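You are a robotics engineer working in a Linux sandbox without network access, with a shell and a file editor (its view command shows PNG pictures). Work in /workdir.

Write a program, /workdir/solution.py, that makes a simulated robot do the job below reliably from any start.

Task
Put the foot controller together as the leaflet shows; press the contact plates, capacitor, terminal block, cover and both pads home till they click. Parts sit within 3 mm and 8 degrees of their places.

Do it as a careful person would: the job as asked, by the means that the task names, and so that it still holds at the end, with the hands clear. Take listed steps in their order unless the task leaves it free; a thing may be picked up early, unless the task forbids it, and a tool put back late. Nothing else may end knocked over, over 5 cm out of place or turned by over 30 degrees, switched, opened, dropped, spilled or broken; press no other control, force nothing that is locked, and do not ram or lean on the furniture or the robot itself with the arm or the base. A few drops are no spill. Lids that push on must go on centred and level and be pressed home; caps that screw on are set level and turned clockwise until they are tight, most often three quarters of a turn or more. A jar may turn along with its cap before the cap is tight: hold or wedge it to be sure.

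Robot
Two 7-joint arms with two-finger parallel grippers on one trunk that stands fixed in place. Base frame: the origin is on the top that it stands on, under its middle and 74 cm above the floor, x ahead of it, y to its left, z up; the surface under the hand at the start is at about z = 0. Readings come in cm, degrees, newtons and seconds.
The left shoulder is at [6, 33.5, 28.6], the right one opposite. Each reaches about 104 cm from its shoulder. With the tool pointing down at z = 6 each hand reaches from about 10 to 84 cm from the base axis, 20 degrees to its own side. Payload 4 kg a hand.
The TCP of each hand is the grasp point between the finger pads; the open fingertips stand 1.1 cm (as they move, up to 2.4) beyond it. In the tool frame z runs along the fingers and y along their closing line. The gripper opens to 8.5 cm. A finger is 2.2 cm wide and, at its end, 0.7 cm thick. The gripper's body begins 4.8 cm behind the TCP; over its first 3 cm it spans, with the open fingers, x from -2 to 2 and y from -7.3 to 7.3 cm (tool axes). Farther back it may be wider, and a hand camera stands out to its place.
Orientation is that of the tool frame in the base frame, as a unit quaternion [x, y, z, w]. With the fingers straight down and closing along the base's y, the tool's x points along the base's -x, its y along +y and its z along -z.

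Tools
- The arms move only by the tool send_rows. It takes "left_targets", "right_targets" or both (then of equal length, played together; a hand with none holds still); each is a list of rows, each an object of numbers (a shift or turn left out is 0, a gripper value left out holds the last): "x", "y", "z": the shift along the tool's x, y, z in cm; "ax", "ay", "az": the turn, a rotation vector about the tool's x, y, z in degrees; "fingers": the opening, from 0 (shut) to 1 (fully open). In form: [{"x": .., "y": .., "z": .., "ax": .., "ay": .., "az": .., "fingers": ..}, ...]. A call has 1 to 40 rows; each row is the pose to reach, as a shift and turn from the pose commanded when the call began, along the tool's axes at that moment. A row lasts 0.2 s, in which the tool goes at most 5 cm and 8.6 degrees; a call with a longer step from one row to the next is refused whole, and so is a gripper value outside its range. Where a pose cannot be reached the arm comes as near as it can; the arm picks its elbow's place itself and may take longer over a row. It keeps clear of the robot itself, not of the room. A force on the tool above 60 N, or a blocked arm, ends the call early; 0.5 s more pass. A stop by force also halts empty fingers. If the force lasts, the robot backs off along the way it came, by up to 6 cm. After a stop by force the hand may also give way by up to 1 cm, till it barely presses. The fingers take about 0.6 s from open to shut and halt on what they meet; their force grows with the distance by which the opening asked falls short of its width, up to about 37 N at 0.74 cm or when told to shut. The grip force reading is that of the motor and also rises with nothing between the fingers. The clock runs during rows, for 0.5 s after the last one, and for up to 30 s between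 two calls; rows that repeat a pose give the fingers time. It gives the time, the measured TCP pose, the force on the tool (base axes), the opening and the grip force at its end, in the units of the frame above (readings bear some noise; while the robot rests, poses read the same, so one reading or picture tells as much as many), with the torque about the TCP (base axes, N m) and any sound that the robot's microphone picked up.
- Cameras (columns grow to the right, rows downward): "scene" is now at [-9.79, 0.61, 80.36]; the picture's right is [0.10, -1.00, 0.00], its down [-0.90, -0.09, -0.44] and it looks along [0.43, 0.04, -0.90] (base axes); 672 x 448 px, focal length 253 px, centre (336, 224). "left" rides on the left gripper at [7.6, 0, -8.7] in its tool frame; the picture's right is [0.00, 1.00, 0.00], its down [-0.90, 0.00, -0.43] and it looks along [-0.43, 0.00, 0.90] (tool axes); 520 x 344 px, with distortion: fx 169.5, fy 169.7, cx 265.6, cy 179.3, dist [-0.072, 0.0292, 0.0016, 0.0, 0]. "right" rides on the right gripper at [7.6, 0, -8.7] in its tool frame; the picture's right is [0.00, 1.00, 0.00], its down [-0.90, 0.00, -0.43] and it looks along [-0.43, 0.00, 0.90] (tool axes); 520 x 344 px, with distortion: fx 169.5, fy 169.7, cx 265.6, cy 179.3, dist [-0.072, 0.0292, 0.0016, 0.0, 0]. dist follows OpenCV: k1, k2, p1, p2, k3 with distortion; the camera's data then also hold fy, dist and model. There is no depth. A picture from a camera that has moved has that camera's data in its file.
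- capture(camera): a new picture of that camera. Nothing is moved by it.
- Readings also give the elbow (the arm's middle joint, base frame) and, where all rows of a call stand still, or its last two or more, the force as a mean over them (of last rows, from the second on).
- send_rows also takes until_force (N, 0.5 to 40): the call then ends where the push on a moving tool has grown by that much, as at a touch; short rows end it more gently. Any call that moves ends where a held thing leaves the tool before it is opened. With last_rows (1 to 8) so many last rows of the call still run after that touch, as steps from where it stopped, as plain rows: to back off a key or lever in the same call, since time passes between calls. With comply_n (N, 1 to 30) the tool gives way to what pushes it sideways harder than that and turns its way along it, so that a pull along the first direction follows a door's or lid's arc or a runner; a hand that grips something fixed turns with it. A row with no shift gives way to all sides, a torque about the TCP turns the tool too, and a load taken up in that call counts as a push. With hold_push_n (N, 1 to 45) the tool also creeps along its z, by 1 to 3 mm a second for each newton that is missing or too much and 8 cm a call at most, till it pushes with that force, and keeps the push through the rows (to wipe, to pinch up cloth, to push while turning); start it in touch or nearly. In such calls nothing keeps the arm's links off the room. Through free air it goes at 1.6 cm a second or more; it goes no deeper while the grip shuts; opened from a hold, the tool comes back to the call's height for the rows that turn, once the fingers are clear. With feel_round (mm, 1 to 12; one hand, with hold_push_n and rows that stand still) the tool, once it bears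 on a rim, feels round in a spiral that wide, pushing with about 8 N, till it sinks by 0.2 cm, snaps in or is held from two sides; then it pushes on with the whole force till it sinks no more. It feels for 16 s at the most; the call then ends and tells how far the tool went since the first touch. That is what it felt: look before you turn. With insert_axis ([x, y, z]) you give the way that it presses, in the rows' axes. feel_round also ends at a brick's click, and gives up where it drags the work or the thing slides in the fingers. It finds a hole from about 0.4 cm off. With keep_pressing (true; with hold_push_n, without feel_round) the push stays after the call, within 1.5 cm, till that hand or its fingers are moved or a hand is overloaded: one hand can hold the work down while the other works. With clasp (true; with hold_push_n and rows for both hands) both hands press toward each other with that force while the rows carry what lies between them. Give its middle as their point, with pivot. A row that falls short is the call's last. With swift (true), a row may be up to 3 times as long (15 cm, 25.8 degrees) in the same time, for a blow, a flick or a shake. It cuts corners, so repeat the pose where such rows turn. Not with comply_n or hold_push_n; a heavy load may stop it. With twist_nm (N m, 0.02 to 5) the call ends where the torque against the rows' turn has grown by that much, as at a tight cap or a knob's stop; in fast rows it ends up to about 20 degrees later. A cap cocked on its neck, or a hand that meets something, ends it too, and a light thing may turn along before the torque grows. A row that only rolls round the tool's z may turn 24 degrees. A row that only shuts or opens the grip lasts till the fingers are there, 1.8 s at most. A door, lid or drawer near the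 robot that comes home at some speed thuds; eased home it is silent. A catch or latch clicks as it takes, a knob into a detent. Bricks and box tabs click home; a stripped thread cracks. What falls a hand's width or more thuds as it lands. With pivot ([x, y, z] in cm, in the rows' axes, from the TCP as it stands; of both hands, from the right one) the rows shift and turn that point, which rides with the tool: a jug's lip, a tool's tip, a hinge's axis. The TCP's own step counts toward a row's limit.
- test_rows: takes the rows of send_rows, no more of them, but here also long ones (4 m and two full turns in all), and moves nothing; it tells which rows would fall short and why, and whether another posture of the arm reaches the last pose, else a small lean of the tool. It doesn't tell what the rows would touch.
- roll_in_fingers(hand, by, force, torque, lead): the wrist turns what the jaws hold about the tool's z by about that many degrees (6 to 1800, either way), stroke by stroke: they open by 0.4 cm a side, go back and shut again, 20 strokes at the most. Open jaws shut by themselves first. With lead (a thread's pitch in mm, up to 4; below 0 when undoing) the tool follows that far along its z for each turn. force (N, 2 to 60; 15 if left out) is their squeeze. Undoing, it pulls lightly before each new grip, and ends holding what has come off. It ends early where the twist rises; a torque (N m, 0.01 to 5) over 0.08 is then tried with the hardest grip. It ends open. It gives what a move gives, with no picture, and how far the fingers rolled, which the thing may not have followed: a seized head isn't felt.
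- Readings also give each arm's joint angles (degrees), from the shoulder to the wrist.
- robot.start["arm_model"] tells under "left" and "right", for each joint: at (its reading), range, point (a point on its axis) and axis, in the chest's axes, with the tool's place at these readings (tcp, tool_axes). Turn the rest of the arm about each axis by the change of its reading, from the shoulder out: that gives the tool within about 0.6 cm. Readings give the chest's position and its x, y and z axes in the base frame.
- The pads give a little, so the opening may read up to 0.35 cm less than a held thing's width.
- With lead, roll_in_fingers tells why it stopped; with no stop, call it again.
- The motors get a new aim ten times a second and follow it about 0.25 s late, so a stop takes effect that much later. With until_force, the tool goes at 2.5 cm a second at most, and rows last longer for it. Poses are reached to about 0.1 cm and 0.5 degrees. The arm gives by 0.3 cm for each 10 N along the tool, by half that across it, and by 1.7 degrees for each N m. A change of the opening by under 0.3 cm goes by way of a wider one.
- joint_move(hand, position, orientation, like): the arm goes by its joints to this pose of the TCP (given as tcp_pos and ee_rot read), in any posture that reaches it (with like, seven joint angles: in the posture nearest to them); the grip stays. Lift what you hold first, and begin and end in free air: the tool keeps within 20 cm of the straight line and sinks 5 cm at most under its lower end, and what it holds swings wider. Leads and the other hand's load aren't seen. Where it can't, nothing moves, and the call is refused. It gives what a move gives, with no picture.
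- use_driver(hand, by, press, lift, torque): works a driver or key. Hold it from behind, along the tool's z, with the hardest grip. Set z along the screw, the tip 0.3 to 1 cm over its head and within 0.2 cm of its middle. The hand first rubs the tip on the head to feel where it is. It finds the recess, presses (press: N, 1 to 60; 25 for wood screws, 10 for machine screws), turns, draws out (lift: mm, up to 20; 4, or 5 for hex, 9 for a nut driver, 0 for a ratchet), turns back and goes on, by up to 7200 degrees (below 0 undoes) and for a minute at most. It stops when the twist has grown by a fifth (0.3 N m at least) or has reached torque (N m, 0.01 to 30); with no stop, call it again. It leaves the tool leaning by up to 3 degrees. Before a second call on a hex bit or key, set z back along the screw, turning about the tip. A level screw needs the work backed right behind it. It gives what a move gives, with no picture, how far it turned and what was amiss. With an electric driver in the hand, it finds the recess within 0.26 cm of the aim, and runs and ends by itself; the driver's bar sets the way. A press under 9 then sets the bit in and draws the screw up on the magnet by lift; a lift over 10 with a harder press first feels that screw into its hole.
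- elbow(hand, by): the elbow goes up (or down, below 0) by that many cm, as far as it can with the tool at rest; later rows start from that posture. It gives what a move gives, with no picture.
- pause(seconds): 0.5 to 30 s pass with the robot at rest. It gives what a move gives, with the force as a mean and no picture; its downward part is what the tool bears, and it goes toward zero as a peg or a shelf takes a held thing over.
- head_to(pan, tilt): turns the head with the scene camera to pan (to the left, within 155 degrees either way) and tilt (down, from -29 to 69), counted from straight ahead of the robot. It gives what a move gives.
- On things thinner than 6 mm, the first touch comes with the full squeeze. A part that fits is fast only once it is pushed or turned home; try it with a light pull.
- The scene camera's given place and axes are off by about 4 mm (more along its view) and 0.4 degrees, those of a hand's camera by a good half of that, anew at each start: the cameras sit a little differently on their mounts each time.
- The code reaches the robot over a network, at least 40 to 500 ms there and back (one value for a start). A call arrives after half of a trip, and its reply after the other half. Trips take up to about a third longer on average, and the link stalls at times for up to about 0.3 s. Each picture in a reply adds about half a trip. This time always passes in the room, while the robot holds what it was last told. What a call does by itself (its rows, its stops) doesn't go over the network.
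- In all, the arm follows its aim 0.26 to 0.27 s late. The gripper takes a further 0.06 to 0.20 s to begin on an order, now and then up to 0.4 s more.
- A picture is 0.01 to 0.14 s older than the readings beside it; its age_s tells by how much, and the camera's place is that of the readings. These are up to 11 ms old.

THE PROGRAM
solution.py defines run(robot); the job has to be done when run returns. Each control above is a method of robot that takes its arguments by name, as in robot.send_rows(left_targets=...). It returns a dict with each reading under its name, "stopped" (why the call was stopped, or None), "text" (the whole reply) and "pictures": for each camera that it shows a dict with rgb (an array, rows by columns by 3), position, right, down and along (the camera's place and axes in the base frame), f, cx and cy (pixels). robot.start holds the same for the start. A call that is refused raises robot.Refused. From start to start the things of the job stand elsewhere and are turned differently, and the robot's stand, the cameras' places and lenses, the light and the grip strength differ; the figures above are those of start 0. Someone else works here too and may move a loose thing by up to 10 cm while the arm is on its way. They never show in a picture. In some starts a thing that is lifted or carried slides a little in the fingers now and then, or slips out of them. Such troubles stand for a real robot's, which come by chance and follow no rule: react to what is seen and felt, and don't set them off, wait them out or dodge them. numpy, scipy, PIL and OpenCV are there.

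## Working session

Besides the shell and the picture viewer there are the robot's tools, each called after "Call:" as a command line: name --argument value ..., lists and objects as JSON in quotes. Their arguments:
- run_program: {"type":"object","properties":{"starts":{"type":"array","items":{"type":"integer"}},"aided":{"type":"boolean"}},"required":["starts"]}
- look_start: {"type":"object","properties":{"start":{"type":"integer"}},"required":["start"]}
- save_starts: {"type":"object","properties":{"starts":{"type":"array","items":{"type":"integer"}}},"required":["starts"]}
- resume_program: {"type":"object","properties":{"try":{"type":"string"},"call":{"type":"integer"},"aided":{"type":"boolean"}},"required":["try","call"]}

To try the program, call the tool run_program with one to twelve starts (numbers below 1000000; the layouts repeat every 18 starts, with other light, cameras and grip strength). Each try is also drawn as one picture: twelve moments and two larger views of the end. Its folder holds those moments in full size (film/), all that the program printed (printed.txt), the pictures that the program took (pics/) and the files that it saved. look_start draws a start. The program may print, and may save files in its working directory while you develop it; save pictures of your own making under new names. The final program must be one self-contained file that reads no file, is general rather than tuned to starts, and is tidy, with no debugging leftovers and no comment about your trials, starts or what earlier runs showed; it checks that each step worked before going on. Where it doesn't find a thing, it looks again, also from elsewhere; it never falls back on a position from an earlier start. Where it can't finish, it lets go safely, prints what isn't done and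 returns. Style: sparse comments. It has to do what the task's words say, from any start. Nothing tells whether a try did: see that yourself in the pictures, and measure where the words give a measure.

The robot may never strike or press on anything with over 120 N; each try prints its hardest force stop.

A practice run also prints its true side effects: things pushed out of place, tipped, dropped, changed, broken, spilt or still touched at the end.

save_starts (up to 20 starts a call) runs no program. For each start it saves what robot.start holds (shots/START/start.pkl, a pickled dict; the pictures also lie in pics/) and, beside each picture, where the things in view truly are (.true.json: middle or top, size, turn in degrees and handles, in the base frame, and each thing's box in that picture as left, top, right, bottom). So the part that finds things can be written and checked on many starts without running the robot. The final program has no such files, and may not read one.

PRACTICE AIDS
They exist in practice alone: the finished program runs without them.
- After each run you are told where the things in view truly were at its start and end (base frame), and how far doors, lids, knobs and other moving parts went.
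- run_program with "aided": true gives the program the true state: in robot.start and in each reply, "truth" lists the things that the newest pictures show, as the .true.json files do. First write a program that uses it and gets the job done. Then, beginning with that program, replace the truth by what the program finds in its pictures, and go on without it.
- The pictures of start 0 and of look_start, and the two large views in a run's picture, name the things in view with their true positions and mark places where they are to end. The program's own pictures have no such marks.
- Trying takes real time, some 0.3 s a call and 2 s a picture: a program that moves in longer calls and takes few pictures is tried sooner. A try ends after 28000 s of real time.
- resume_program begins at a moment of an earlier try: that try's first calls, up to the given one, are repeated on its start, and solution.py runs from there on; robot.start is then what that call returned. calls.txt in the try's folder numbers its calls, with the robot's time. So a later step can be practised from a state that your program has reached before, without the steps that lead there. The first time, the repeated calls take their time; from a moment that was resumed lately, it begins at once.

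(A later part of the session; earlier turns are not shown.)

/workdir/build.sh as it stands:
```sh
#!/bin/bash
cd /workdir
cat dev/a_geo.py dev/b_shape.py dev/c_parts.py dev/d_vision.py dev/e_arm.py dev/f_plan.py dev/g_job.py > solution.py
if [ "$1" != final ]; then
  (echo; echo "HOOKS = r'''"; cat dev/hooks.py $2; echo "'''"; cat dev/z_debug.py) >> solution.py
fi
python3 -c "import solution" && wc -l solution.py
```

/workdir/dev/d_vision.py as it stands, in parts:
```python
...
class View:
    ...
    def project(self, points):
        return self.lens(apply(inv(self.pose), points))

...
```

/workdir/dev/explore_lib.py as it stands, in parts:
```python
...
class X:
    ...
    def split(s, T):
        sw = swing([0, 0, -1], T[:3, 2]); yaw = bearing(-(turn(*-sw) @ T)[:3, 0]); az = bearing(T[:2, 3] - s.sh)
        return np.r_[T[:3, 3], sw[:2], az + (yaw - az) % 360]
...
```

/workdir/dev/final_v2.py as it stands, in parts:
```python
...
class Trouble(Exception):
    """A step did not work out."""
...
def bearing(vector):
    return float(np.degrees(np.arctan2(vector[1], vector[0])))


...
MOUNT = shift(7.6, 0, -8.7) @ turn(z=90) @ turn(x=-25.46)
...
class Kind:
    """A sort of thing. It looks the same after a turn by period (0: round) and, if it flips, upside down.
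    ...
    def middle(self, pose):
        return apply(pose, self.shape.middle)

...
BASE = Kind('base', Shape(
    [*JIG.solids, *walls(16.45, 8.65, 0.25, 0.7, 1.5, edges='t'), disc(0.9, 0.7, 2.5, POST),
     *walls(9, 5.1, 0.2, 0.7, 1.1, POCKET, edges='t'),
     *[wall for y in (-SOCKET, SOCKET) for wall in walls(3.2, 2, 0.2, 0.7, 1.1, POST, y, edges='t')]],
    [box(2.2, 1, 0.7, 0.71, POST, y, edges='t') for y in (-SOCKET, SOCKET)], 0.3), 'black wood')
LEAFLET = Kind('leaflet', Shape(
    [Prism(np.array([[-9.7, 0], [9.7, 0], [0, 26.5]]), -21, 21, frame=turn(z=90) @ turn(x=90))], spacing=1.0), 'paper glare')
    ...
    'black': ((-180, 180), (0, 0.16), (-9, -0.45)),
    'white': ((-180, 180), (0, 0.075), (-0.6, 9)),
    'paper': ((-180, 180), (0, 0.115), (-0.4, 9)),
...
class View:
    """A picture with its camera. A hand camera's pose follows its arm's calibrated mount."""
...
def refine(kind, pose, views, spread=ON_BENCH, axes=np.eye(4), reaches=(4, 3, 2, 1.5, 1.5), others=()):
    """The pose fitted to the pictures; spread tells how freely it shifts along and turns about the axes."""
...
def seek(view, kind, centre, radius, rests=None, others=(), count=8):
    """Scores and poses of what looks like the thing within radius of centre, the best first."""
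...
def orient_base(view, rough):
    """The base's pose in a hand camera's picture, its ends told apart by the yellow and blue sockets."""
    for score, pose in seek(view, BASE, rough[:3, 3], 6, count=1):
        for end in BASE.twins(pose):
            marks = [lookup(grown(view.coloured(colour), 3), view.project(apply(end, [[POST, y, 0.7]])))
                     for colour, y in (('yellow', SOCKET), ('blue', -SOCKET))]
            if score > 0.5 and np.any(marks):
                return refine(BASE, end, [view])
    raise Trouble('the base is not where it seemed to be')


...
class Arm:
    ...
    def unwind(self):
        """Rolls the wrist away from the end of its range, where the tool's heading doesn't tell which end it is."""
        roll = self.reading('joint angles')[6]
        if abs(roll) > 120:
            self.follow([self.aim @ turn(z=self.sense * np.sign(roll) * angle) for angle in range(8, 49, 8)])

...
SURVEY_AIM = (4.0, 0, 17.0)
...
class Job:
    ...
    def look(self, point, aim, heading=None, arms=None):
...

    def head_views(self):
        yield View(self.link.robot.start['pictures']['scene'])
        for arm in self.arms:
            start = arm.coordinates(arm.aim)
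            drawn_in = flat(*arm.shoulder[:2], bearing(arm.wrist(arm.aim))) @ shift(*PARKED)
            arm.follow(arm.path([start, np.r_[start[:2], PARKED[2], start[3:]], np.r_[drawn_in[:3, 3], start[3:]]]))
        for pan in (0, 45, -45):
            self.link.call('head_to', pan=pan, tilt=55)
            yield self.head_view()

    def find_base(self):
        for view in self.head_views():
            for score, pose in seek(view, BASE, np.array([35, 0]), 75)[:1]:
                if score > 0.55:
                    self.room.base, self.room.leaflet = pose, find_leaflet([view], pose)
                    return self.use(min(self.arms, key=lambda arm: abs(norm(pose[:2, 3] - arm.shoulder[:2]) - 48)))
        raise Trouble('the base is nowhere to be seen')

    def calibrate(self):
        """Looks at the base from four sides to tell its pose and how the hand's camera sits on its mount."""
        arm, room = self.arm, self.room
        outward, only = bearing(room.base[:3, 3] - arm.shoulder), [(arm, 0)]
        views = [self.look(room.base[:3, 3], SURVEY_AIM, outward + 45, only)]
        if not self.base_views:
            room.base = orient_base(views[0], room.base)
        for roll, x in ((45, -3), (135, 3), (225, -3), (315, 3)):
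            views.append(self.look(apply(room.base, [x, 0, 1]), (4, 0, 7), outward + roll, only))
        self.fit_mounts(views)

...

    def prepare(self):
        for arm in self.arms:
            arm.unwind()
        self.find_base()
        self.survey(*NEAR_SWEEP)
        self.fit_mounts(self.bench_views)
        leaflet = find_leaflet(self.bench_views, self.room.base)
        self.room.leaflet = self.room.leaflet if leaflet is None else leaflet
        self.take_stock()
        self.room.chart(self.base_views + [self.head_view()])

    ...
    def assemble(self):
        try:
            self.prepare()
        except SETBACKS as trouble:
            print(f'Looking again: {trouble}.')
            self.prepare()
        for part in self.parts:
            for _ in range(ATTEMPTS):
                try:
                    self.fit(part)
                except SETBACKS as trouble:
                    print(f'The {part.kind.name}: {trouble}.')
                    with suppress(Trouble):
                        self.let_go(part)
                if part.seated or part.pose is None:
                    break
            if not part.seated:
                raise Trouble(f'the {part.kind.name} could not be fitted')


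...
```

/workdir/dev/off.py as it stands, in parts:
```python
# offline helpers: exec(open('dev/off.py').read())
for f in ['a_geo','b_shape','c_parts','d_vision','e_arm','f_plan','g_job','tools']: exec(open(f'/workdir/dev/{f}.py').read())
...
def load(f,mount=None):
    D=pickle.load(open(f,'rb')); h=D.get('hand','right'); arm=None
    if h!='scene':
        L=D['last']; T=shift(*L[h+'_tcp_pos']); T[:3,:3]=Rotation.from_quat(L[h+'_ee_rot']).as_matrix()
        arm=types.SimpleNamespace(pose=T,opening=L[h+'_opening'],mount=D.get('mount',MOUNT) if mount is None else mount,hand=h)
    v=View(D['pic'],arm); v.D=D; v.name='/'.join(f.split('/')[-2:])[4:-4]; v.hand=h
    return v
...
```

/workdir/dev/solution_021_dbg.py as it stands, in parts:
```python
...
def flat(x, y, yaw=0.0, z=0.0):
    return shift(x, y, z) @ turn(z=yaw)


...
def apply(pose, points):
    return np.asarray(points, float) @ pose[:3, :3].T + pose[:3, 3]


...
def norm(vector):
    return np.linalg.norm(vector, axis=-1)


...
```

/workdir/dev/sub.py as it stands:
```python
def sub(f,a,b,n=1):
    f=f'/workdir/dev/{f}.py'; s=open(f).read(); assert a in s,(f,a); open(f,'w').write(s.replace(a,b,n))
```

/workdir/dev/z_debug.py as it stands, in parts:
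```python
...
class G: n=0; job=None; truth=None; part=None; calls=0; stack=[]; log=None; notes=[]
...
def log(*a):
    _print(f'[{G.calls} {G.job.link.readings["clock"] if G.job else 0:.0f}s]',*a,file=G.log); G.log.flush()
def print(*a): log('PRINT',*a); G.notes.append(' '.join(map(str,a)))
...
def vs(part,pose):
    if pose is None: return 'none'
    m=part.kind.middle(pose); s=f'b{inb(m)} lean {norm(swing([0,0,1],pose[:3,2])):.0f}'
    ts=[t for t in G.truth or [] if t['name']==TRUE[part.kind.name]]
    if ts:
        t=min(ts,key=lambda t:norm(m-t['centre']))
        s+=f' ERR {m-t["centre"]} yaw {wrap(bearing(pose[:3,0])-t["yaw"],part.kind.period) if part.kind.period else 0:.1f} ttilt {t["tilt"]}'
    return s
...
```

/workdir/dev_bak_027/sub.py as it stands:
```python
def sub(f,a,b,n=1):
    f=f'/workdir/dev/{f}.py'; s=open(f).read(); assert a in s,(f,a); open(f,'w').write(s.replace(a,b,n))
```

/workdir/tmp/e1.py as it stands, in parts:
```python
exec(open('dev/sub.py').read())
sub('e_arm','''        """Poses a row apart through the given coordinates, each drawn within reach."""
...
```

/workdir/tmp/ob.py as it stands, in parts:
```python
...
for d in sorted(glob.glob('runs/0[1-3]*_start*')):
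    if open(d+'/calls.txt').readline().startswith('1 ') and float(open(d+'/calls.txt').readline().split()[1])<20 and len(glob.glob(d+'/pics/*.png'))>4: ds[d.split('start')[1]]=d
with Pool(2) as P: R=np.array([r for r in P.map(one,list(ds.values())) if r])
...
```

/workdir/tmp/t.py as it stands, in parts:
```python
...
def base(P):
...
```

```bash
cd /workdir && sed -i "s#if open(d+'/calls.txt').readline().startswith('1 ') and#if glob.glob(d+'/pics/000_scene.json') and open(d+'/calls.txt').readline().startswith('1 ') and#" tmp/ob.py && timeout 560 python3 tmp/ob.py 2>&1 | tail -30; cat dev/hooks.py | cut -c1-260; cat dev/z_debug.py
```

```text
114
n hand handgrey scene bad scenegrey bad
[[414.     0.5    0.76   0.76   0.41   0.75   0.45]
 [ 37.     0.51   0.79   0.76   0.4    0.76   0.45]
 [419.     0.52   0.79   0.65   0.37   0.65   0.41]
 [  8.     0.53   0.81   0.74   0.39   0.74   0.46]
 [303.     0.53   0.81   0.72   0.48   0.76   0.46]]
[[414.     0.5    0.76   0.76   0.41   0.75   0.45]
 [301.     0.53   0.78   0.79   0.43   0.79   0.46]
 [314.     0.53   0.78   0.76   0.42   0.76   0.46]
 [422.     0.59   0.78   0.78   0.42   0.78   0.44]
 [ 37.     0.51   0.79   0.76   0.4    0.76   0.45]]
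[[221.     0.55   0.81   0.64   0.42   0.64   0.44]
 [419.     0.52   0.79   0.65   0.37   0.65   0.41]
 [403.     0.57   0.8    0.66   0.35   0.67   0.44]
 [ 23.     0.56   0.8    0.67   0.28   0.65   0.45]
 [313.     0.6    0.83   0.67   0.38   0.67   0.4 ]]
[[ 13.     0.55   0.81   0.78   0.43   0.     0.47]
 [324.     0.56   0.83   0.75   0.41   0.     0.46]
 [221.     0.55   0.81   0.64   0.42   0.64   0.44]
 [ 23.     0.56   0.8    0.67   0.28   0.65   0.45]
 [419.     0.52   0.79   0.65   0.37   0.65   0.41]]
[423.     0.65   0.84   0.81   0.48   0.81   0.5 ]
trace(Arm,'untangle',lambda s,r,p:s.reading('joint angles')); trace(Job,'calibrate'); trace(Job,'survey')
trace(Job,'fit_mounts',lambda s,r,*a:f'{s.room.base[:3,3]} {bearing(s.room.base[:3,0]):.2f} '+' '.join(f'{x.mount[:3,3]} {rotvec(inv(MOUNT)@x.mount)}' for x in s.arms))
trace(Job,'take_stock',lambda s,r,*a:[p.kind.name for p in s.parts if p.pose is None])
trace(Job,'close_look',lambda s,r,p:f'{p.kind.name} {r[0]:.2f} v{G.n} '+vs(p,r[1]))
_mo=make_out
def make_out(*a):
    r=_mo(*a); G.score=r[0]; return r
trace(Job,'study',lambda s,r,p:f'{p.kind.name} {r[0]:.2f} v{G.n} '+vs(p,r[1]))
trace(Job,'choose',lambda s,r,p:f'{r.arm.hand} cost {r.cost:.1f} w {r.grip.pinch.width} o {r.grip.opening:.1f} fit {r.grip.fitting} lean {angle_between(-UP,r.grip.tool[:3,2]):.0f}>{angle_between(-UP,(r.goal@inv(p.pose)@r.grip.tool)[:3,2]):.0f} up {r.goal[2,2]:
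trace(Job,'pick',lambda s,r,*a:''); trace(Job,'insert'); trace(Job,'release'); trace(Job,'inspect'); trace(Job,'secure'); trace(Job,'press',lambda s,r,p:p.kind.name)
trace(Job,'fell_home',lambda s,r,p:r) if 0 else 0
trace(Job,'let_go',lambda s,r,p:vs(p,p.pose)[:26])
trace(Job,'check_slide',lambda s,r,p,*a:f'v{G.n} '+vs(p,s.arm.pose@p.held))
trace(Job,'carry',lambda s,r,p,*a:f' open {s.arm.opening} F {s.arm.reading("grip_force")}')
trace(Arm,'probe',lambda s,r,start,goal,*a:f'{r} {G.job.room.base[:3,:3].T@(s.pose-goal)[:3,3]}')
_fh=Job.fell_home
def fell_home(s,p):
    r=_fh(s,p)
    if r: print('FELL HOME',p.kind.name)
    return r
Job.fell_home=fell_home
_c2=Link.call
def call2(s,control,**a):
    if control!='elbow':
        r=_c2(s,control,**a); z=min(s.readings[h+'_elbow'][2] for h in HANDS)
        if z<44 and control=='send_rows': log('  LOWELBOW',z)
        return r
    arm=[x for x in G.job.arms if x.hand==a['hand']][0]; b=np.array(arm.reading('joint angles')).astype(int),arm.reading('elbow')[2],arm.pose,s.readings['clock']
    try: r=_c2(s,control,**a)
    except Trouble as t: log('  ELBOW',t); raise
    log('  elbow',b[0],np.array(arm.reading('joint angles')).astype(int),f'{b[1]:.0f}>{arm.reading("elbow")[2]:.0f}',np.array(gap(b[2],arm.pose)),f'{r["clock"]-b[3]:.1f}s',r['stopped'] or '',[k for k in r if 'leant' in k] or '')
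    return r
Link.call=call2


# ================= dev only
import pickle, time, traceback, functools, sys
np.set_printoptions(precision=2, suppress=True, linewidth=200)
TRUE={'porcelain block':'porcelain block','carbon rod':'carbon rod','contact plate':'contact plate','porcelain plate':'porcelain plate','terminal block':'terminal block','capacitor':'capacitor','spring':'return spring','plunger':'plunger','cover':'controller cover','heel pad':'heel pad','toe pad':'toe pad'}
class G: n=0; job=None; truth=None; part=None; calls=0; stack=[]; log=None; notes=[]
_print=print
def log(*a):
    _print(f'[{G.calls} {G.job.link.readings["clock"] if G.job else 0:.0f}s]',*a,file=G.log); G.log.flush()
def print(*a): log('PRINT',*a); G.notes.append(' '.join(map(str,a)))
def inb(p): return apply(inv(G.job.room.base),p)
def vs(part,pose):
    if pose is None: return 'none'
    m=part.kind.middle(pose); s=f'b{inb(m)} lean {norm(swing([0,0,1],pose[:3,2])):.0f}'
    ts=[t for t in G.truth or [] if t['name']==TRUE[part.kind.name]]
    if ts:
        t=min(ts,key=lambda t:norm(m-t['centre']))
        s+=f' ERR {m-t["centre"]} yaw {wrap(bearing(pose[:3,0])-t["yaw"],part.kind.period) if part.kind.period else 0:.1f} ttilt {t["tilt"]}'
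    return s
_call=Link.call
def call(self,control,**a):
    r=_call(self,control,**a); G.calls+=1
    if r.get('heard'): log('  HEARD',r['heard'],G.stack[-1:])
    if control=='send_rows':
        ex=[k for k in r if k not in self.robot.start and not any(w in k for w in('mean force','joints allow','heard','stopped in row','hardest press','stops so far'))]
        if ex: log('  EXTRA',{k:r[k] for k in ex})
        if r['stopped'] and 'as much as was asked' not in r['stopped']: log('  STOP',r['stopped'],G.stack[-1:])
    if control=='test_rows' and 'short' in r['text']: log('  TEST',r['text'][:300].replace('\n',' '))
    if control=='capture':
        G.n+=1; G.truth=r.get('truth'); h=a['camera']; arm=[x for x in G.job.arms if x.hand==h]
        name=f'v{G.n:03d}_{G.part.kind.name.replace(" ","-") if G.part else "x"}_{"-".join(G.stack[-2:])}'
        pickle.dump(dict(hand=h,pic=r['pictures'][h],truth=G.truth,last={k:v for k,v in self.readings.items() if k not in('pictures','truth','text','arm_model')},mount=arm[0].mount if arm else None,
            base=G.job.room.base,leaflet=G.job.room.leaflet,poses=[p.pose for p in G.job.parts],index=G.job.parts.index(G.part) if G.part else None,held=getattr(G.part,'held',None)),open(name+'.pkl','wb'))
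    return r
Link.call=call
def trace(cls,name,after=None):
    if not hasattr(cls,name): return
    f=getattr(cls,name)
    def g(self,*a,**k):
        if a and isinstance(a[0],Part): G.part=a[0]
        G.stack.append(name)
        try: r=f(self,*a,**k)
        except Trouble as t: log(name,'TROUBLE',t); raise
        finally: G.stack.pop()
        if after: log(name,after(self,r,*a))
        return r
    setattr(cls,name,g)
exec(HOOKS)
_init=Job.__init__
def init(self,robot): _init(self,robot); G.job=self
Job.__init__=init
_run=run
def run(robot):
    G.log=open('log.txt','w'); t=time.process_time()
    try: _run(robot)
    except Exception: log(traceback.format_exc()); G.notes.append('CRASH '+traceback.format_exc()[-300:])
    _print('done',sum(p.seated for p in G.job.parts),'cpu',round(time.process_time()-t),'|',' | '.join(G.notes)[-350:])
```

```bash
cd /workdir && rm -rf dev_bak_037 && cp -r dev dev_bak_037 && python3 - <<'E'
exec(open('dev/sub.py').read())
sub('c_parts',"""LEAFLET = Kind('leaflet'""","""GLOSSY_BASE = Kind('base', BASE.shape, 'black grey wood')
LEAFLET = Kind('leaflet'""")
sub('d_vision',"""    'white': (""","""    'grey': ((-180, 180), (0, 0.11), (-9, 0.1)),
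    'white': (""")
sub('d_vision',"""    for score, pose in seek(view, BASE, rough[:3, 3], 6, count=1):""","""    for score, pose in seek(view, GLOSSY_BASE, rough[:3, 3], 6, count=1):""")
sub('d_vision',"""                return refine(BASE, end, [view])
    raise Trouble('the base is not where it seemed to be')
""","""                return refine(BASE, end, [view])
    return None
""")
sub('g_job',"""    def head_views(self):
        yield View(self.link.robot.start['pictures']['scene'])
""","""    def head_views(self, anew):
        if not anew:
            yield View(self.link.robot.start['pictures']['scene'])
""")
sub('g_job',"""    def find_base(self):
        for view in self.head_views():
""","""    def find_base(self, anew):
        for view in self.head_views(anew):
""")
sub('g_job',"""    def calibrate(self):
""","""    def sight_base(self, outward):
        \"\"\"Gives a hand camera's picture of the whole base, from a side where its ends can be told apart.\"\"\"
        for roll, x in ((45, 0), (135, 8), (225, -5), (315, 8)):
            view = self.look(self.room.base[:3, 3], np.add(SURVEY_AIM, (x, 0, 0)), outward + roll, [(self.arm, 0)])
            pose = self.room.base if self.base_views else orient_base(view, self.room.base)
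            if pose is not None:
                self.room.base = pose
                return view
        raise Trouble('the base is not where it seemed to be')

    def calibrate(self):
""")
sub('g_job',"""        outward, only = bearing(room.base[:3, 3] - arm.shoulder), [(arm, 0)]
        views = [self.look(room.base[:3, 3], SURVEY_AIM, outward + 45, only)]
        if not self.base_views:
            room.base = orient_base(views[0], room.base)
""","""        outward = bearing(room.base[:3, 3] - arm.shoulder)
        views = [self.sight_base(outward)]
""")
sub('g_job',"(4, 0, 7), outward + roll, only))","(4, 0, 7), outward + roll, [(arm, 0)]))")
sub('g_job',"""    def prepare(self):
        for arm in self.arms:
            arm.unwind()
        self.find_base()
""","""    def prepare(self, anew=False):
        self.base_views = []
        for arm in self.arms:
            arm.mount, arm.calibrated = MOUNT, False
            arm.unwind()
        self.find_base(anew)
""")
sub('g_job',"""            print(f'Looking again: {trouble}.')
            self.prepare()""","""            print(f'Looking again: {trouble}.')
            self.prepare(anew=True)""")
E
cat >> dev/hooks.py <<'E'
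_su=support
def support(kind,*a,**k):
    r=_su(kind,*a,**k)
    if G.stack[-1:] in (['pick'],['inspect']): log('  SUPPORT',G.stack[-1],kind.name.replace(' ','-'),f'{r:.2f}')
    return r
_of=Kind.offset
def offset(s,p,q):
    r=_of(s,p,q)
    if G.stack[-1:]==['inspect']: log('  OFFSET inspect',s.name.replace(' ','-'),f'{r:.2f}',G.job.room.base[:3,:3].T@(s.middle(p)-s.middle(q)),vs(G.part,p)[-48:])
    return r
Kind.offset=offset
E
sed -i 's/if z<44 and/if z<34 and/' dev/hooks.py; ./build.sh dbg
```

```text
1686 solution.py
```

Call:
run_program --starts '[412,413,418,419,423]' --aided true

```text
start 412: the program ran to its end; ended at 638 s after 359 calls; force stops 0; side effects: none; picture: runs/038_start412/film.png
truly, at the start (base frame, cm): porcelain block middle [35.1, 25.8, 1.3], turned -22.0 degrees; carbon rod middle [31.4, 35.5, 1.4], turned -90.0 degrees; carbon rod middle [36.4, 35.5, 1.4], turned -90.0 degrees; porcelain plate middle [47.4, 40.3, 0.4], turned -163.0 degrees; return spring middle [39.7, -9.8, 1.1], turned -3.0 degrees; plunger middle [42.1, 16.3, 1.7], turned -46.0 degrees; contact plate middle [7.9, 20.3, 1.1], turned -71.0 degrees; contact plate middle [36.0, 14.6, 1.1], turned 88.0 degrees; capacitor middle [19.9, 31.3, 1.0], turned -134.0 degrees; terminal block middle [41.0, -5.6, 0.9], turned -38.0 degrees; controller cover middle [23.2, -7.4, 2.0], turned -26.0 degrees; toe pad middle [37.1, -17.1, 0.6], turned 79.0 degrees; heel pad middle [48.3, -21.9, 0.6], turned -79.0 degrees; folded blue t-shirt middle [23.6, 53.5, 3.1], turned -89.0 degrees; folded blue t-shirt middle [23.9, 53.9, 1.0], turned -91.0 degrees; controller leaflet middle [60.4, 12.1, 13.3], turned -88.0 degrees
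truly, at the end (base frame, cm): porcelain block middle [26.4, 15.2, 2.0], turned 90.0 degrees; porcelain plate middle [26.4, 15.2, 2.9], turned -90.0 degrees; plunger middle [26.4, 7.1, 3.2], turned -1.0 degrees; contact plate middle [26.4, 18.6, 2.4], turned 90.0 degrees; contact plate middle [26.4, 11.8, 2.4], turned 90.0 degrees; controller cover middle [26.4, 12.0, 3.1], turned -90.0 degrees; toe pad middle [26.4, 7.1, 4.7], turned 98.0 degrees; heel pad middle [26.4, 13.5, 4.9], turned -90.0 degrees; top end bell middle [24.9, -70.0, 2.5], turned -90.0 degrees; folded blue t-shirt middle [23.6, 53.5, 3.1], turned -89.0 degrees; red sock middle [27.1, 76.2, 0.7], its own corners (two of the hem, then the upper outer ends) [[13.7, 88.8, 1.5], [22.5, 69.3, 0.3], [44.6, 67.9, 0.8], [44.5, 75.4, 1.3]], the middle of its top edge [25.3, 78.5, 0.5], 100% lying open; red sock middle [27.1, 76.3, 0.2], its own corners (two of the hem, then the upper outer ends) [[13.6, 89.1, 0.5], [22.5, 69.3, 0.1], [44.7, 67.9, 0.2], [44.6, 75.6, 0.2]], the middle of its top edge [25.2, 78.6, 0.1], 100% lying open; folded blue t-shirt middle [23.9, 53.9, 1.0], turned -91.0 degrees; bronze bush middle [31.9, -43.5, 0.9], turned -90.0 degrees; stud sleeve middle [39.9, -41.1, 4.5], turned -90.0 degrees; new gear middle [24.4, -94.5, 0.8], turned -90.0 degrees
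done 13 cpu 69 | The foot controller is assembled.

start 413: the program ran to its end; ended at 594 s after 350 calls; force stops 0; side effects: none; picture: runs/038_start413/film.png
truly, at the start (base frame, cm): porcelain block middle [14.5, 25.9, 1.3], turned -92.0 degrees; carbon rod middle [31.4, 36.0, 1.4], turned -90.0 degrees; carbon rod middle [36.4, 35.5, 1.4], turned -90.0 degrees; porcelain plate middle [39.3, 20.2, 0.4], turned 96.0 degrees; return spring middle [22.2, 0.0, 1.1], turned -158.0 degrees; plunger middle [42.1, 1.3, 1.7], turned 176.0 degrees; contact plate middle [28.5, 31.3, 1.1], turned -10.0 degrees; contact plate middle [42.7, 36.1, 1.1], turned -127.0 degrees; capacitor middle [45.0, 21.6, 1.0], turned 133.0 degrees; terminal block middle [15.3, 4.9, 0.9], turned -151.0 degrees; controller cover middle [20.0, -12.5, 2.0], turned -23.0 degrees; toe pad middle [40.3, 13.2, 0.6], turned 5.0 degrees; heel pad middle [38.1, -9.4, 0.6], turned 38.0 degrees; controller base middle [26.4, 12.0, 1.3], turned -90.0 degrees; red sock middle [27.1, 76.2, 0.7], its own corners (two of the hem, then the upper outer ends) [[13.7, 88.8, 1.5], [22.5, 69.3, 0.3], [44.6, 67.9, 0.8], [44.5, 75.4, 1.3]], the middle of its top edge [25.3, 78.5, 0.5], 100% lying open; red sock middle [27.1, 76.3, 0.2], its own corners (two of the hem, then the upper outer ends) [[13.6, 89.1, 0.5], [22.5, 69.3, 0.1], [44.7, 67.9, 0.2], [44.6, 75.6, 0.2]], the middle of its top edge [25.2, 78.6, 0.1], 100% lying open
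truly, at the end (base frame, cm): porcelain block middle [26.4, 15.2, 2.0], turned -90.0 degrees; porcelain plate middle [26.3, 15.1, 2.9], turned 91.0 degrees; plunger middle [26.4, 7.1, 3.2], turned 174.0 degrees; contact plate middle [26.4, 11.8, 2.4], turned 91.0 degrees; contact plate middle [26.4, 18.6, 2.4], turned 89.0 degrees; capacitor middle [29.3, 7.2, 1.7], turned 89.0 degrees; terminal block middle [23.5, 7.2, 1.6], turned 90.0 degrees; controller cover middle [26.4, 12.0, 3.1], turned -90.0 degrees; toe pad middle [26.4, 7.1, 4.7], turned 67.0 degrees; heel pad middle [26.4, 13.5, 4.9], turned 90.0 degrees; top end bell middle [24.9, -70.0, 2.5], turned -90.0 degrees; folded blue t-shirt middle [23.6, 53.5, 3.1], turned -89.0 degrees; red sock middle [27.1, 76.2, 0.7], its own corners (two of the hem, then the upper outer ends) [[13.7, 88.8, 1.5], [22.5, 69.3, 0.3], [44.6, 67.9, 0.8], [44.5, 75.4, 1.3]], the middle of its top edge [25.3, 78.5, 0.5], 100% lying open; red sock middle [27.1, 76.3, 0.2], its own corners (two of the hem, then the upper outer ends) [[13.6, 89.1, 0.5], [22.5, 69.3, 0.1], [44.7, 67.9, 0.2], [44.6, 75.6, 0.2]], the middle of its top edge [25.2, 78.6, 0.1], 100% lying open; folded blue t-shirt middle [23.9, 53.9, 1.0], turned -91.0 degrees; thrust collar middle [37.4, -50.0, 0.4], turned -90.0 degrees
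done 13 cpu 68 | The foot controller is assembled.

start 418: the program ran to its end; ended at 461 s after 315 calls; force stops 0; side effects: none; picture: runs/038_start418/film.png
truly, at the start (base frame, cm): porcelain block middle [44.9, 47.6, 1.3], turned -151.0 degrees; carbon rod middle [75.6, 52.4, 1.4], turned -135.0 degrees; carbon rod middle [79.1, 48.9, 1.4], turned -135.0 degrees; porcelain plate middle [63.3, 54.4, 0.4], turned -134.0 degrees; return spring middle [63.1, 27.0, 1.1], turned 54.0 degrees; plunger middle [48.9, -1.5, 1.7], turned -130.0 degrees; contact plate middle [59.4, 63.2, 1.1], turned 110.0 degrees; contact plate middle [54.7, 19.6, 1.1], turned 32.0 degrees; capacitor middle [66.1, 34.3, 1.0], turned 108.0 degrees; terminal block middle [50.4, 7.5, 0.9], turned 117.0 degrees; controller cover middle [39.5, 27.2, 2.0], turned 129.0 degrees; toe pad middle [43.8, 4.9, 0.6], turned -50.0 degrees; heel pad middle [72.9, 39.2, 0.6], turned -51.0 degrees; armature middle [36.6, 1.4, 6.7], turned -135.0 degrees; stud sleeve middle [31.5, -3.7, 4.5], turned -135.0 degrees; stud sleeve middle [27.4, -7.8, 4.5], turned -135.0 degrees
truly, at the end (base frame, cm): controller cover middle [55.4, 39.3, 3.1], turned -135.0 degrees; toe pad middle [52.1, 35.9, 4.7], turned -20.0 degrees; heel pad middle [56.5, 40.4, 4.9], turned 45.0 degrees; stud sleeve middle [31.5, -3.7, 4.5], turned -135.0 degrees; stud sleeve middle [27.4, -7.8, 4.5], turned -135.0 degrees; armature middle [36.6, 1.4, 6.7], turned -135.0 degrees; motor leaflet middle [31.7, -31.0, 13.3], turned -135.0 degrees; bronze bush middle [24.0, 0.1, 0.9], turned -135.0 degrees; bronze bush middle [20.1, -3.8, 0.9], turned -135.0 degrees; oil ring middle [28.4, 4.5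, 0.4], turned -135.0 degrees; studded end bell middle [16.9, 6.4, 6.0], turned -135.0 degrees; field ring middle [25.7, 14.6, 2.6], turned -135.0 degrees; thrust collar middle [19.4, -12.3, 0.4], turned -135.0 degrees; oil ring middle [33.2, 9.3, 0.4], turned -135.0 degrees
done 13 cpu 58 | The foot controller is assembled.

start 419: the program ran to its end; ended at 623 s after 375 calls; force stops 0; side effects: none; picture: runs/038_start419/film.png
truly, at the start (base frame, cm): porcelain block middle [60.8, 27.5, 1.3], turned 172.0 degrees; carbon rod middle [75.6, 52.4, 1.4], turned -135.0 degrees; carbon rod middle [79.1, 48.9, 1.4], turned -135.0 degrees; porcelain plate middle [87.5, 47.8, 0.4], turned -89.0 degrees; return spring middle [44.5, 26.5, 1.1], turned -156.0 degrees; plunger middle [45.4, 4.6, 1.7], turned 145.0 degrees; contact plate middle [59.1, 57.4, 1.1], turned 39.0 degrees; contact plate middle [77.9, 40.5, 1.1], turned -97.0 degrees; capacitor middle [70.5, 40.8, 1.0], turned -70.0 degrees; terminal block middle [45.9, 19.8, 0.9], turned 148.0 degrees; controller cover middle [34.5, 36.5, 2.0], turned -58.0 degrees; toe pad middle [37.7, 17.8, 0.6], turned -154.0 degrees; heel pad middle [51.3, 24.6, 0.6], turned -175.0 degrees; armature middle [36.6, 1.4, 6.7], turned -135.0 degrees; stud sleeve middle [31.5, -3.7, 4.5], turned -135.0 degrees; stud sleeve middle [27.4, -7.8, 4.5], turned -135.0 degrees
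truly, at the end (base frame, cm): controller cover middle [55.4, 39.3, 3.1], turned -135.0 degrees; toe pad middle [52.0, 36.0, 4.7], turned 167.0 degrees; heel pad middle [56.5, 40.4, 4.9], turned -135.0 degrees; stud sleeve middle [31.5, -3.7, 4.5], turned -135.0 degrees; stud sleeve middle [27.4, -7.8, 4.5], turned -135.0 degrees; armature middle [36.6, 1.4, 6.7], turned -135.0 degrees; motor leaflet middle [31.7, -31.0, 13.3], turned -135.0 degrees; bronze bush middle [24.0, 0.1, 0.9], turned -135.0 degrees; bronze bush middle [20.1, -3.8, 0.9], turned -135.0 degrees; oil ring middle [28.4, 4.5, 0.4], turned -135.0 degrees; studded end bell middle [16.9, 6.4, 6.0], turned -135.0 degrees; field ring middle [25.7, 14.6, 2.6], turned -135.0 degrees; thrust collar middle [19.4, -12.3, 0.4], turned -135.0 degrees; oil ring middle [33.2, 9.3, 0.4], turned -135.0 degrees
done 13 cpu 73 | The plunger: it slipped out. | The foot controller is assembled.

start 423: the program ran to its end; ended at 591 s after 392 calls; force stops 0; side effects: none; picture: runs/038_start423/film.png
truly, at the start (base frame, cm): porcelain block middle [15.4, 13.0, 1.3], turned -87.0 degrees; carbon rod middle [31.4, 35.5, 1.4], turned -90.0 degrees; carbon rod middle [36.4, 35.5, 1.4], turned -90.0 degrees; porcelain plate middle [36.3, 22.9, 0.4], turned 134.0 degrees; return spring middle [19.7, 37.5, 1.1], turned 104.0 degrees; plunger middle [35.9, 4.3, 1.7], turned -26.0 degrees; contact plate middle [16.3, 20.4, 1.1], turned -100.0 degrees; contact plate middle [23.9, 27.2, 1.1], turned 24.0 degrees; capacitor middle [45.3, -12.4, 1.0], turned 72.0 degrees; terminal block middle [18.1, 3.9, 0.9], turned -104.0 degrees; controller cover middle [18.4, -11.3, 2.0], turned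 45.0 degrees; toe pad middle [39.0, 11.5, 0.6], turned -104.0 degrees; heel pad middle [40.0, -19.2, 0.6], turned -106.0 degrees; controller leaflet middle [59.6, 2.6, 13.3], turned -92.0 degrees; armature middle [39.9, -28.1, 6.7], turned -90.0 degrees; folded blue t-shirt middle [23.6, 53.5, 3.1], turned -89.0 degrees
truly, at the end (base frame, cm): porcelain block middle [26.5, 15.2, 2.0], turned -90.0 degrees; porcelain plate middle [26.5, 15.1, 2.9], turned 90.0 degrees; contact plate middle [26.5, 18.6, 2.4], turned 91.0 degrees; controller cover middle [26.4, 12.0, 3.1], turned -90.0 degrees; toe pad middle [26.5, 7.1, 4.7], turned -55.0 degrees; heel pad middle [26.4, 13.5, 4.9], turned -90.0 degrees; top end bell middle [24.9, -70.0, 2.5], turned -90.0 degrees; folded blue t-shirt middle [23.6, 53.5, 3.1], turned -89.0 degrees; red sock middle [27.1, 76.2, 0.7], its own corners (two of the hem, then the upper outer ends) [[13.8, 88.8, 1.5], [22.6, 69.3, 0.3], [44.6, 67.9, 0.8], [44.6, 75.4, 1.3]], the middle of its top edge [25.3, 78.4, 0.5], 100% lying open; red sock middle [27.1, 76.3, 0.2], its own corners (two of the hem, then the upper outer ends) [[13.6, 89.1, 0.5], [22.5, 69.3, 0.1], [44.7, 67.9, 0.2], [44.6, 75.6, 0.2]], the middle of its top edge [25.3, 78.6, 0.1], 100% lying open; folded blue t-shirt middle [23.9, 53.9, 1.0], turned -91.0 degrees; thrust collar middle [37.4, -50.0, 0.4], turned -90.0 degrees; bronze bush middle [31.9, -43.5, 0.9], turned -90.0 degrees; stud sleeve middle [39.9, -41.1, 4.5], turned -90.0 degrees; new gear middle [24.4, -94.5, 0.8], turned -90.0 degrees; motor leaflet middle [59.3, -54.5, 13.3], turned -90.0 degrees
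done 13 cpu 76 | The foot controller is assembled.
```

```bash
cd /workdir && cat > dev/margins.py <<'E'
import glob,re,sys,collections
S=collections.defaultdict(list)
for pat in sys.argv[1:]:
  for f in glob.glob(f'runs/{pat}_start*/log.txt'):
    for l in open(f):
        m=re.search(r'(SUPPORT \w+|OFFSET \w+) (\S+) (-?[\d.]+)',l) or re.search(r'\] (close_look) ([a-z ]+) ([\d.]+)',l)
        if m: S[m[1],m[2].replace(' ','-')].append(float(m[3]))
for w in sorted({k[0] for k in S}):
    print(w,'; '.join(f'{k[1]} '+('/'.join(f'{x:.2f}'[1:] for x in (sorted(v)[-2:] if 'OFF' in w else sorted(v)[:3])))for k,v in S.items() if k[0]==w))
E
python3 dev/margins.py 038 034 027
for s in 413 419; do ls runs/037_start$s/pics/*.png | xargs -n1 basename | sed 's/.png//; s/_right/r/; s/_left/l/' | sed -n 26,52p | tr '\n' ' '; echo; done
grep -h -B7 -A3 "press contact" runs/0[23]*/log.txt | grep -v "elbow\|LOWEL" | cut -c1-130 | head -50
```

```text
OFFSET inspect porcelain-block .10/.11; carbon-rod .21/.26; porcelain-plate .15/.17; spring .19/.30; plunger .17/.18
SUPPORT inspect porcelain-block .82/.83/.83; carbon-rod .62/.62/.64; porcelain-plate .89/.90/.90; spring .66/.66/.67; plunger .70/.72/.75
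SUPPORT pick porcelain-block .78/.79/.81; carbon-rod .82/.83/.83; contact-plate .86/.86/.88; porcelain-plate .87/.87/.90; capacitor .81/.86/.87; terminal-block .80/.82/.83; spring .56/.63/.69; plunger .80/.80/.80; cover .85/.88/.89; heel-pad .90/.91/.91; toe-pad .90/.90/.91
close_look porcelain-block .00/.92/.92; carbon-rod .00/.87/.88; contact-plate .78/.79/.81; porcelain-plate .00/.00/.77; capacitor .54/.91/.94; terminal-block .82/.84/.84; spring .68/.70/.72; plunger .78/.78/.79; cover .00/.76/.85; heel-pad .95/.99/.99; toe-pad .01/.02/.02
132l 143l 148l 152l 156l 168l 172l 187r 191r 209l 214l 242r 246r 251r 256r 266r 271r 283r 288r 301l 305l 321r 325r 340r 344r 356r 360r 
141l 145l 151l 157l 168l 174l 178l 183l 194l 198l 202l 206l 221l 225l 245l 249l 253l 258l 262l 266l 270l 275l 279l 284l 290l 295l 300l 
[169 269s] pick 
[170 272s] carry  open 3.8 F 23.8
[171 275s]   HEARD snap ['probe']
[171 275s] probe True [0.01 0.03 1.03]
[172 276s]   HEARD pop ['release']
[175 282s]   HEARD snap ['probe']
[175 282s] probe True [ 0.11 -0.16  2.01]
[176 283s] press contact plate
[180 287s] close_look porcelain plate 1.09 v34 b[-10.91   9.85   0.4 ] lean 0 ERR [-0.05  0.02 -0.  ] yaw -0.1 ttilt 0
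[181 287s] choose right cost 1.2 w 4.4 o 5.6 fit True lean 0>0 up 1
[185 293s] probe False [ 0.17 -0.16  0.03]
--
[134 223s] close_look contact plate 1.00 v27 b[-7.45 10.81  1.09] lean 0 ERR [-0.06 -0.07 -0.01] yaw 2.7 ttilt 0
[135 223s] choose left cost 0.3 w 3.8 o 5.0 fit True lean 0>0 up 1
[139 234s] probe False [ 0.   -0.06 -0.08]
[140 235s] pick 
[141 241s] carry  open 3.81 F 23.4
[142 244s] probe True [-0.05  0.06  1.03]
[146 252s] probe True [-0.01  0.05  2.01]
[147 253s] press contact plate
[149 259s] probe True [0.01 0.04 2.02]
[150 260s] press contact plate
[150 260s] secure TROUBLE a catch does not hold
[150 260s] PRINT The contact plate: a catch does not hold.
[153 265s] let_go b[ 0.2  -0.    2.39] lean 
--
[148 260s] choose right cost 1.0 w 3.8 o 5.0 fit True lean 0>0 up 1
[152 268s] probe False [ 0.02  0.04 -0.08]
[153 269s] pick 
[154 274s] carry  open 3.82 F 24.5
[155 277s] probe True [-0.04 -0.07  1.02]
[159 286s]   HEARD snap ['probe']
[159 286s] probe True [0.02 0.01 2.02]
[160 287s] press contact plate
[166 306s] close_look contact plate 1.03 v32 b[-24.01  16.23   1.09] lean 0 ERR [-0.06 -0.08 -0.01] yaw 1.4 ttilt 0
[167 306s] choose left cost 0.9 w 3.8 o 5.0 fit True lean 0>0 up 1
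[171 312s] probe False [-0.04 -0.01  0.09]
--
[165 272s] pick 
[166 276s] carry  open 3.79 F 39.5
[167 279s]   HEARD snap ['probe']
[167 279s] probe True [-0.03  0.06  0.99]
[168 280s]   HEARD pop ['release']
[171 286s]   HEARD snap ['probe']
[171 286s] probe True [ 0.1  -0.04  2.02]
[172 287s] press contact plate
[178 305s] close_look porcelain plate 1.09 v34 b[-23.32  16.39   0.4 ] lean 0 ERR [ 0.01  0.02 -0.  ] yaw -0.1 ttilt 0
[179 305s] choose left cost 1.4 w 4.4 o 5.6 fit True lean 0>0 up 1
[183 311s] probe False [0.06 0.16 0.08]
--
```

```bash
cd /workdir && grep -h OFFSET runs/038*/log.txt | grep -E " 0\.(1[7-9]|[23].) " | cut -c12-170; grep -l "catch does not hold" runs/*/log.txt | tr '\n' ' '; f=$(grep -l "contact plate: a catch does not hold" runs/0[23]*/log.txt | head -1); echo $f; grep -A16 "secure TROUBLE" $f | grep -v "elbow\|LOWEL" | cut -c1-130 | head -18; python3 - <<'E'
exec(open('dev/off.py').read())
ims=[]
for s,names,base in ((413,['242_right','246_right','251_right','256_right'],flat(26.4,12,-90)),(404,['244_right','249_right','254_right','259_right'],flat(26.4,17,-90)),(419,['245_left','249_left','253_left','258_left','262_left','266_left','270_left','275_left','279_left','284_left','290_left','295_left'],flat(55.42,39.3,-135))):
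    for n in names:
        f=f'runs/{"035" if s==404 else "037"}_start{s}/pics/{n}.png'; P=json.load(open(f[:-4]+'.json')); im=cv2.imread(f); P['rgb']=im[...,::-1]; v=View(P)
        c=v.project(apply(base,[-3.2,0,2])); r=max(int(1100/norm(apply(base,[-3.2,0,2])-v.pose[:3,3])),10)
        im=cv2.resize(cv2.getRectSubPix(im,(2*r,2*r),tuple(map(float,c))),(300,300),interpolation=cv2.INTER_CUBIC); cv2.putText(im,f'{s} {n}',(3,14),0,.5,(0,255,255),1); ims.append(im)
cv2.imwrite('tmp/b.png',np.vstack([np.hstack(ims[i:i+4]) for i in range(0,12,4)]))
E
ls runs/037_start419/pics/*.png | xargs -n1 basename | sed 's/.png//; s/_right/r/; s/_left/l/' | sed -n 50,70p | tr '\n' ' '
```

```text
  OFFSET inspect carbon-rod 0.21 [ 0.16 -0.    0.13] lean 1 ERR [-0.02 -0.05  0.13] yaw -0.2 ttilt 11
  OFFSET inspect carbon-rod 0.26 [0.22 0.06 0.12] lean 4 ERR [-0.01 -0.01  0.12] yaw -0.3 ttilt 11
  OFFSET inspect spring 0.19 [ 0.05  0.16 -0.01] ] lean 7 ERR [ 0.14 -0.14 -0.04] yaw 0.0 ttilt 0
  OFFSET inspect plunger 0.18 [-0.05 -0.15 -0.09] ] lean 0 ERR [-0.01 -0.04 -0.13] yaw 0.0 ttilt 0
 OFFSET inspect carbon-rod 0.19 [-0.14  0.08  0.1 ]   ] lean 5 ERR [0.07 0.01 0.1 ] yaw 0.4 ttilt 56
  OFFSET inspect porcelain-plate 0.17 [-0.08  0.11 -0.11] ] lean 1 ERR [ 0.04 -0.04 -0.11] yaw 0.5 ttilt 0
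  OFFSET inspect spring 0.30 [-0.    0.25 -0.16] ] lean 8 ERR [ 0.13 -0.16 -0.19] yaw 0.0 ttilt 0
  OFFSET inspect plunger 0.17 [-0.06 -0.14 -0.08] ] lean 0 ERR [-0.    0.05 -0.12] yaw 0.0 ttilt 0
  OFFSET inspect spring 0.17 [-0.02  0.15 -0.04] ] lean 6 ERR [ 0.14  0.03 -0.07] yaw 0.0 ttilt 0
runs/016_start11/log.txt runs/016_start2/log.txt runs/016_start6/log.txt runs/016_start7/log.txt runs/021_start29/log.txt runs/026_start232/log.txt runs/027_start304/log.txt runs/029_start311/log.txt runs/029_start315/log.txt runs/031_start317/log.txt runs/031_start318/log.txt runs/031_start319/log.txt runs/031_start321/log.txt runs/031_start322/log.txt runs/021_start29/log.txt
[150 260s] secure TROUBLE a catch does not hold
[150 260s] PRINT The contact plate: a catch does not hold.
[153 265s] let_go b[ 0.2  -0.    2.39] lean 
[165 284s] study contact plate 0.73 v31 b[0.15 0.11 2.27] lean 0 ERR [ 0.    0.02 -0.13] yaw 0.5 ttilt 0
[166 284s] choose left cost 1.4 w 3.8 o 5.0 fit True lean 0>0 up 1
[170 322s] probe False [-0.01 -0.06  0.04]
[171 324s]   HEARD snap ['pick']
[171 324s] pick 
[172 325s] carry  open 3.77 F 22.1
[173 328s] probe True [-0.04  0.05  0.89]
[179 335s] close_look porcelain plate 1.08 v33 b[  0.9  -12.59   0.4 ] lean 0 ERR [-0.01  0.06 -0.  ] yaw 0.2 ttilt 0
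[180 335s] choose left cost 0.0 w 4.4 o 5.6 fit True lean 0>0 up 1
[184 341s] probe False [-0.02 -0.01  0.04]
[185 343s] pick 
[186 346s] carry  open 4.41 F 22.6
[187 349s] probe True [-0.11 -0.07  0.98]
[201 364s] close_look terminal block 0.87 v37 b[-25.89  24.9    0.88] lean 0 ERR [ 0.05  0.01 -0.02] yaw -0.4 ttilt 0
290l 295l 300l 308l 312l 324l 329l 335l 340l 351l 356l 360l 364l 374l 379l 393l 397l 408l 415l 419l 423l 
```

View /workdir/tmp/b.png

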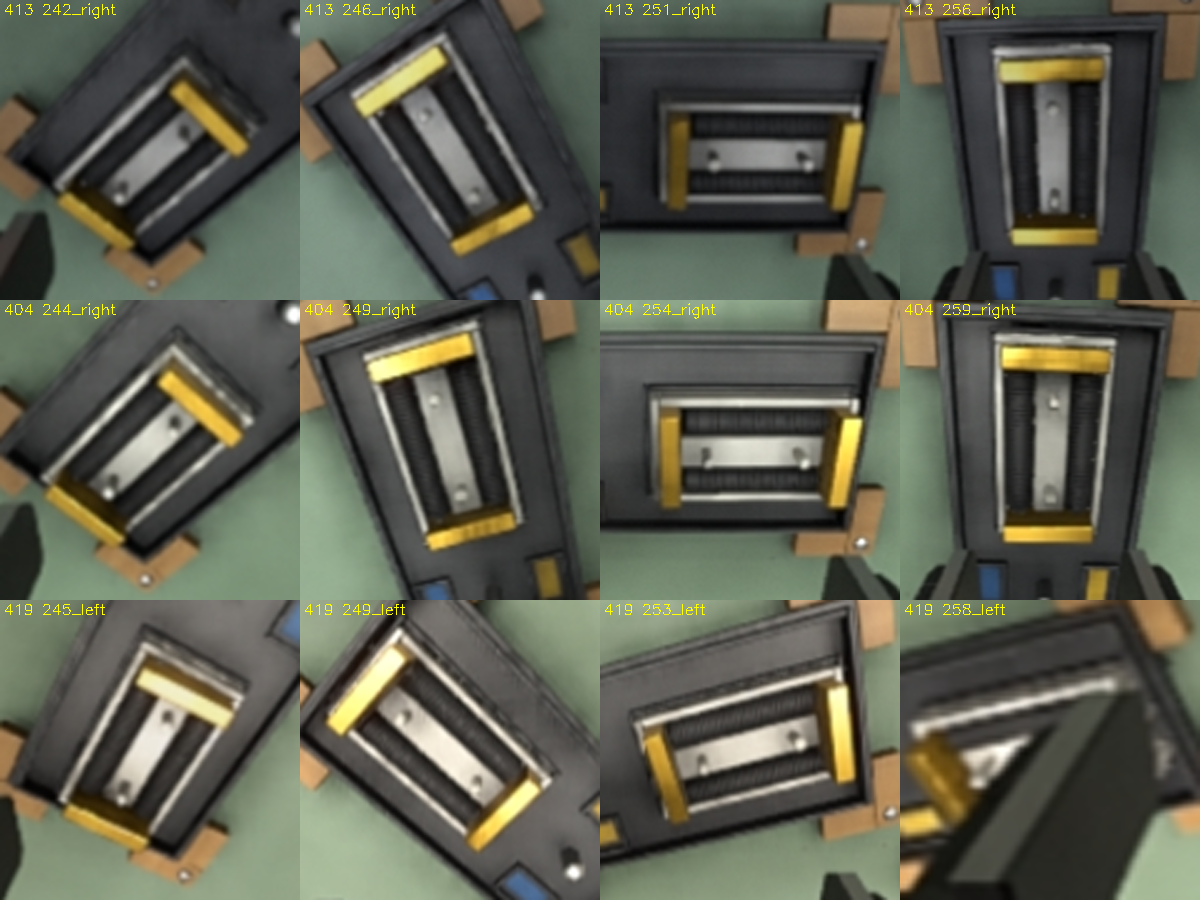

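```bash
cd /workdir && python3 - <<'E'
for d in ('035_start404','037_start413','037_start419'):
    L=[l.split() for l in open(f'runs/{d}/calls.txt')]
    for i in range(20,len(L)-1):
        if L[i][3]=='pause' and L[i+1][3]=='send_rows' and float(L[i][1])-float(L[i-1][1])>1.45:
            print(d,' '.join(f'{L[k][0]}{L[k][3][0]}{float(L[k][1])-float(L[k-1][1]):.1f}' for k in range(i-19,i+1)))
E
cat > solution.py <<'E'
def run(robot):
    s = robot.start
    hand = min(('left', 'right'), key=lambda h: s[h + '_tcp_pos'][2])
    print(hand, s[hand + '_tcp_pos'], s[hand + '_force'], s[hand + '_opening'], s.get('heard'))
    last = (0, 0)
    for x, y in ((0, 0), (0, .13), (0, -.13), (.13, 0), (-.13, 0), (0, 0)):
        r = robot.send_rows(**{hand + '_targets': [dict(x=x - last[0], y=y - last[1])]})
        last = x, y
        print(last, r[hand + '_tcp_pos'], r[hand + '_force'], r.get('heard'))
    r = robot.send_rows(**{hand + '_targets': [dict(fingers=4.6 / 8.5)]})
    print('open', r[hand + '_tcp_pos'], r.get('heard'))
E
```

```text
035_start404 187s1.3 188t0.4 189s2.8 190p1.2 191c0.1 192t0.8 193s1.3 194p1.1 195c0.1 196s2.3 197s1.0 198s2.7 199s2.4 200s3.0 201s1.2 202s1.3 203s1.1 204s3.8 205s1.1 206p1.6
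037_start413 180p1.2 181c0.1 182t1.1 183s1.3 184p1.2 185c0.1 186s2.4 187s1.6 188s3.5 189s3.3 190s2.8 191s1.1 192s1.2 193s1.5 194s3.7 195s1.1 196s1.4 197s3.7 198s1.1 199p1.6
037_start419 92p1.2 93c0.2 94t0.6 95s2.2 96p1.2 97c0.3 98t0.7 99s2.8 100s2.5 101p1.2 102c0.3 103t1.0 104s3.8 105p1.2 106c0.2 107s2.6 108s1.6 109s4.4 110s4.3 111p1.7
037_start419 186s1.1 187t0.4 188s3.8 189p1.2 190c0.3 191t0.9 192s3.0 193p1.2 194c0.2 195s2.4 196s1.9 197s3.6 198s3.3 199s3.1 200s1.4 201s1.4 202s1.7 203s3.9 204s1.2 205p1.7
```

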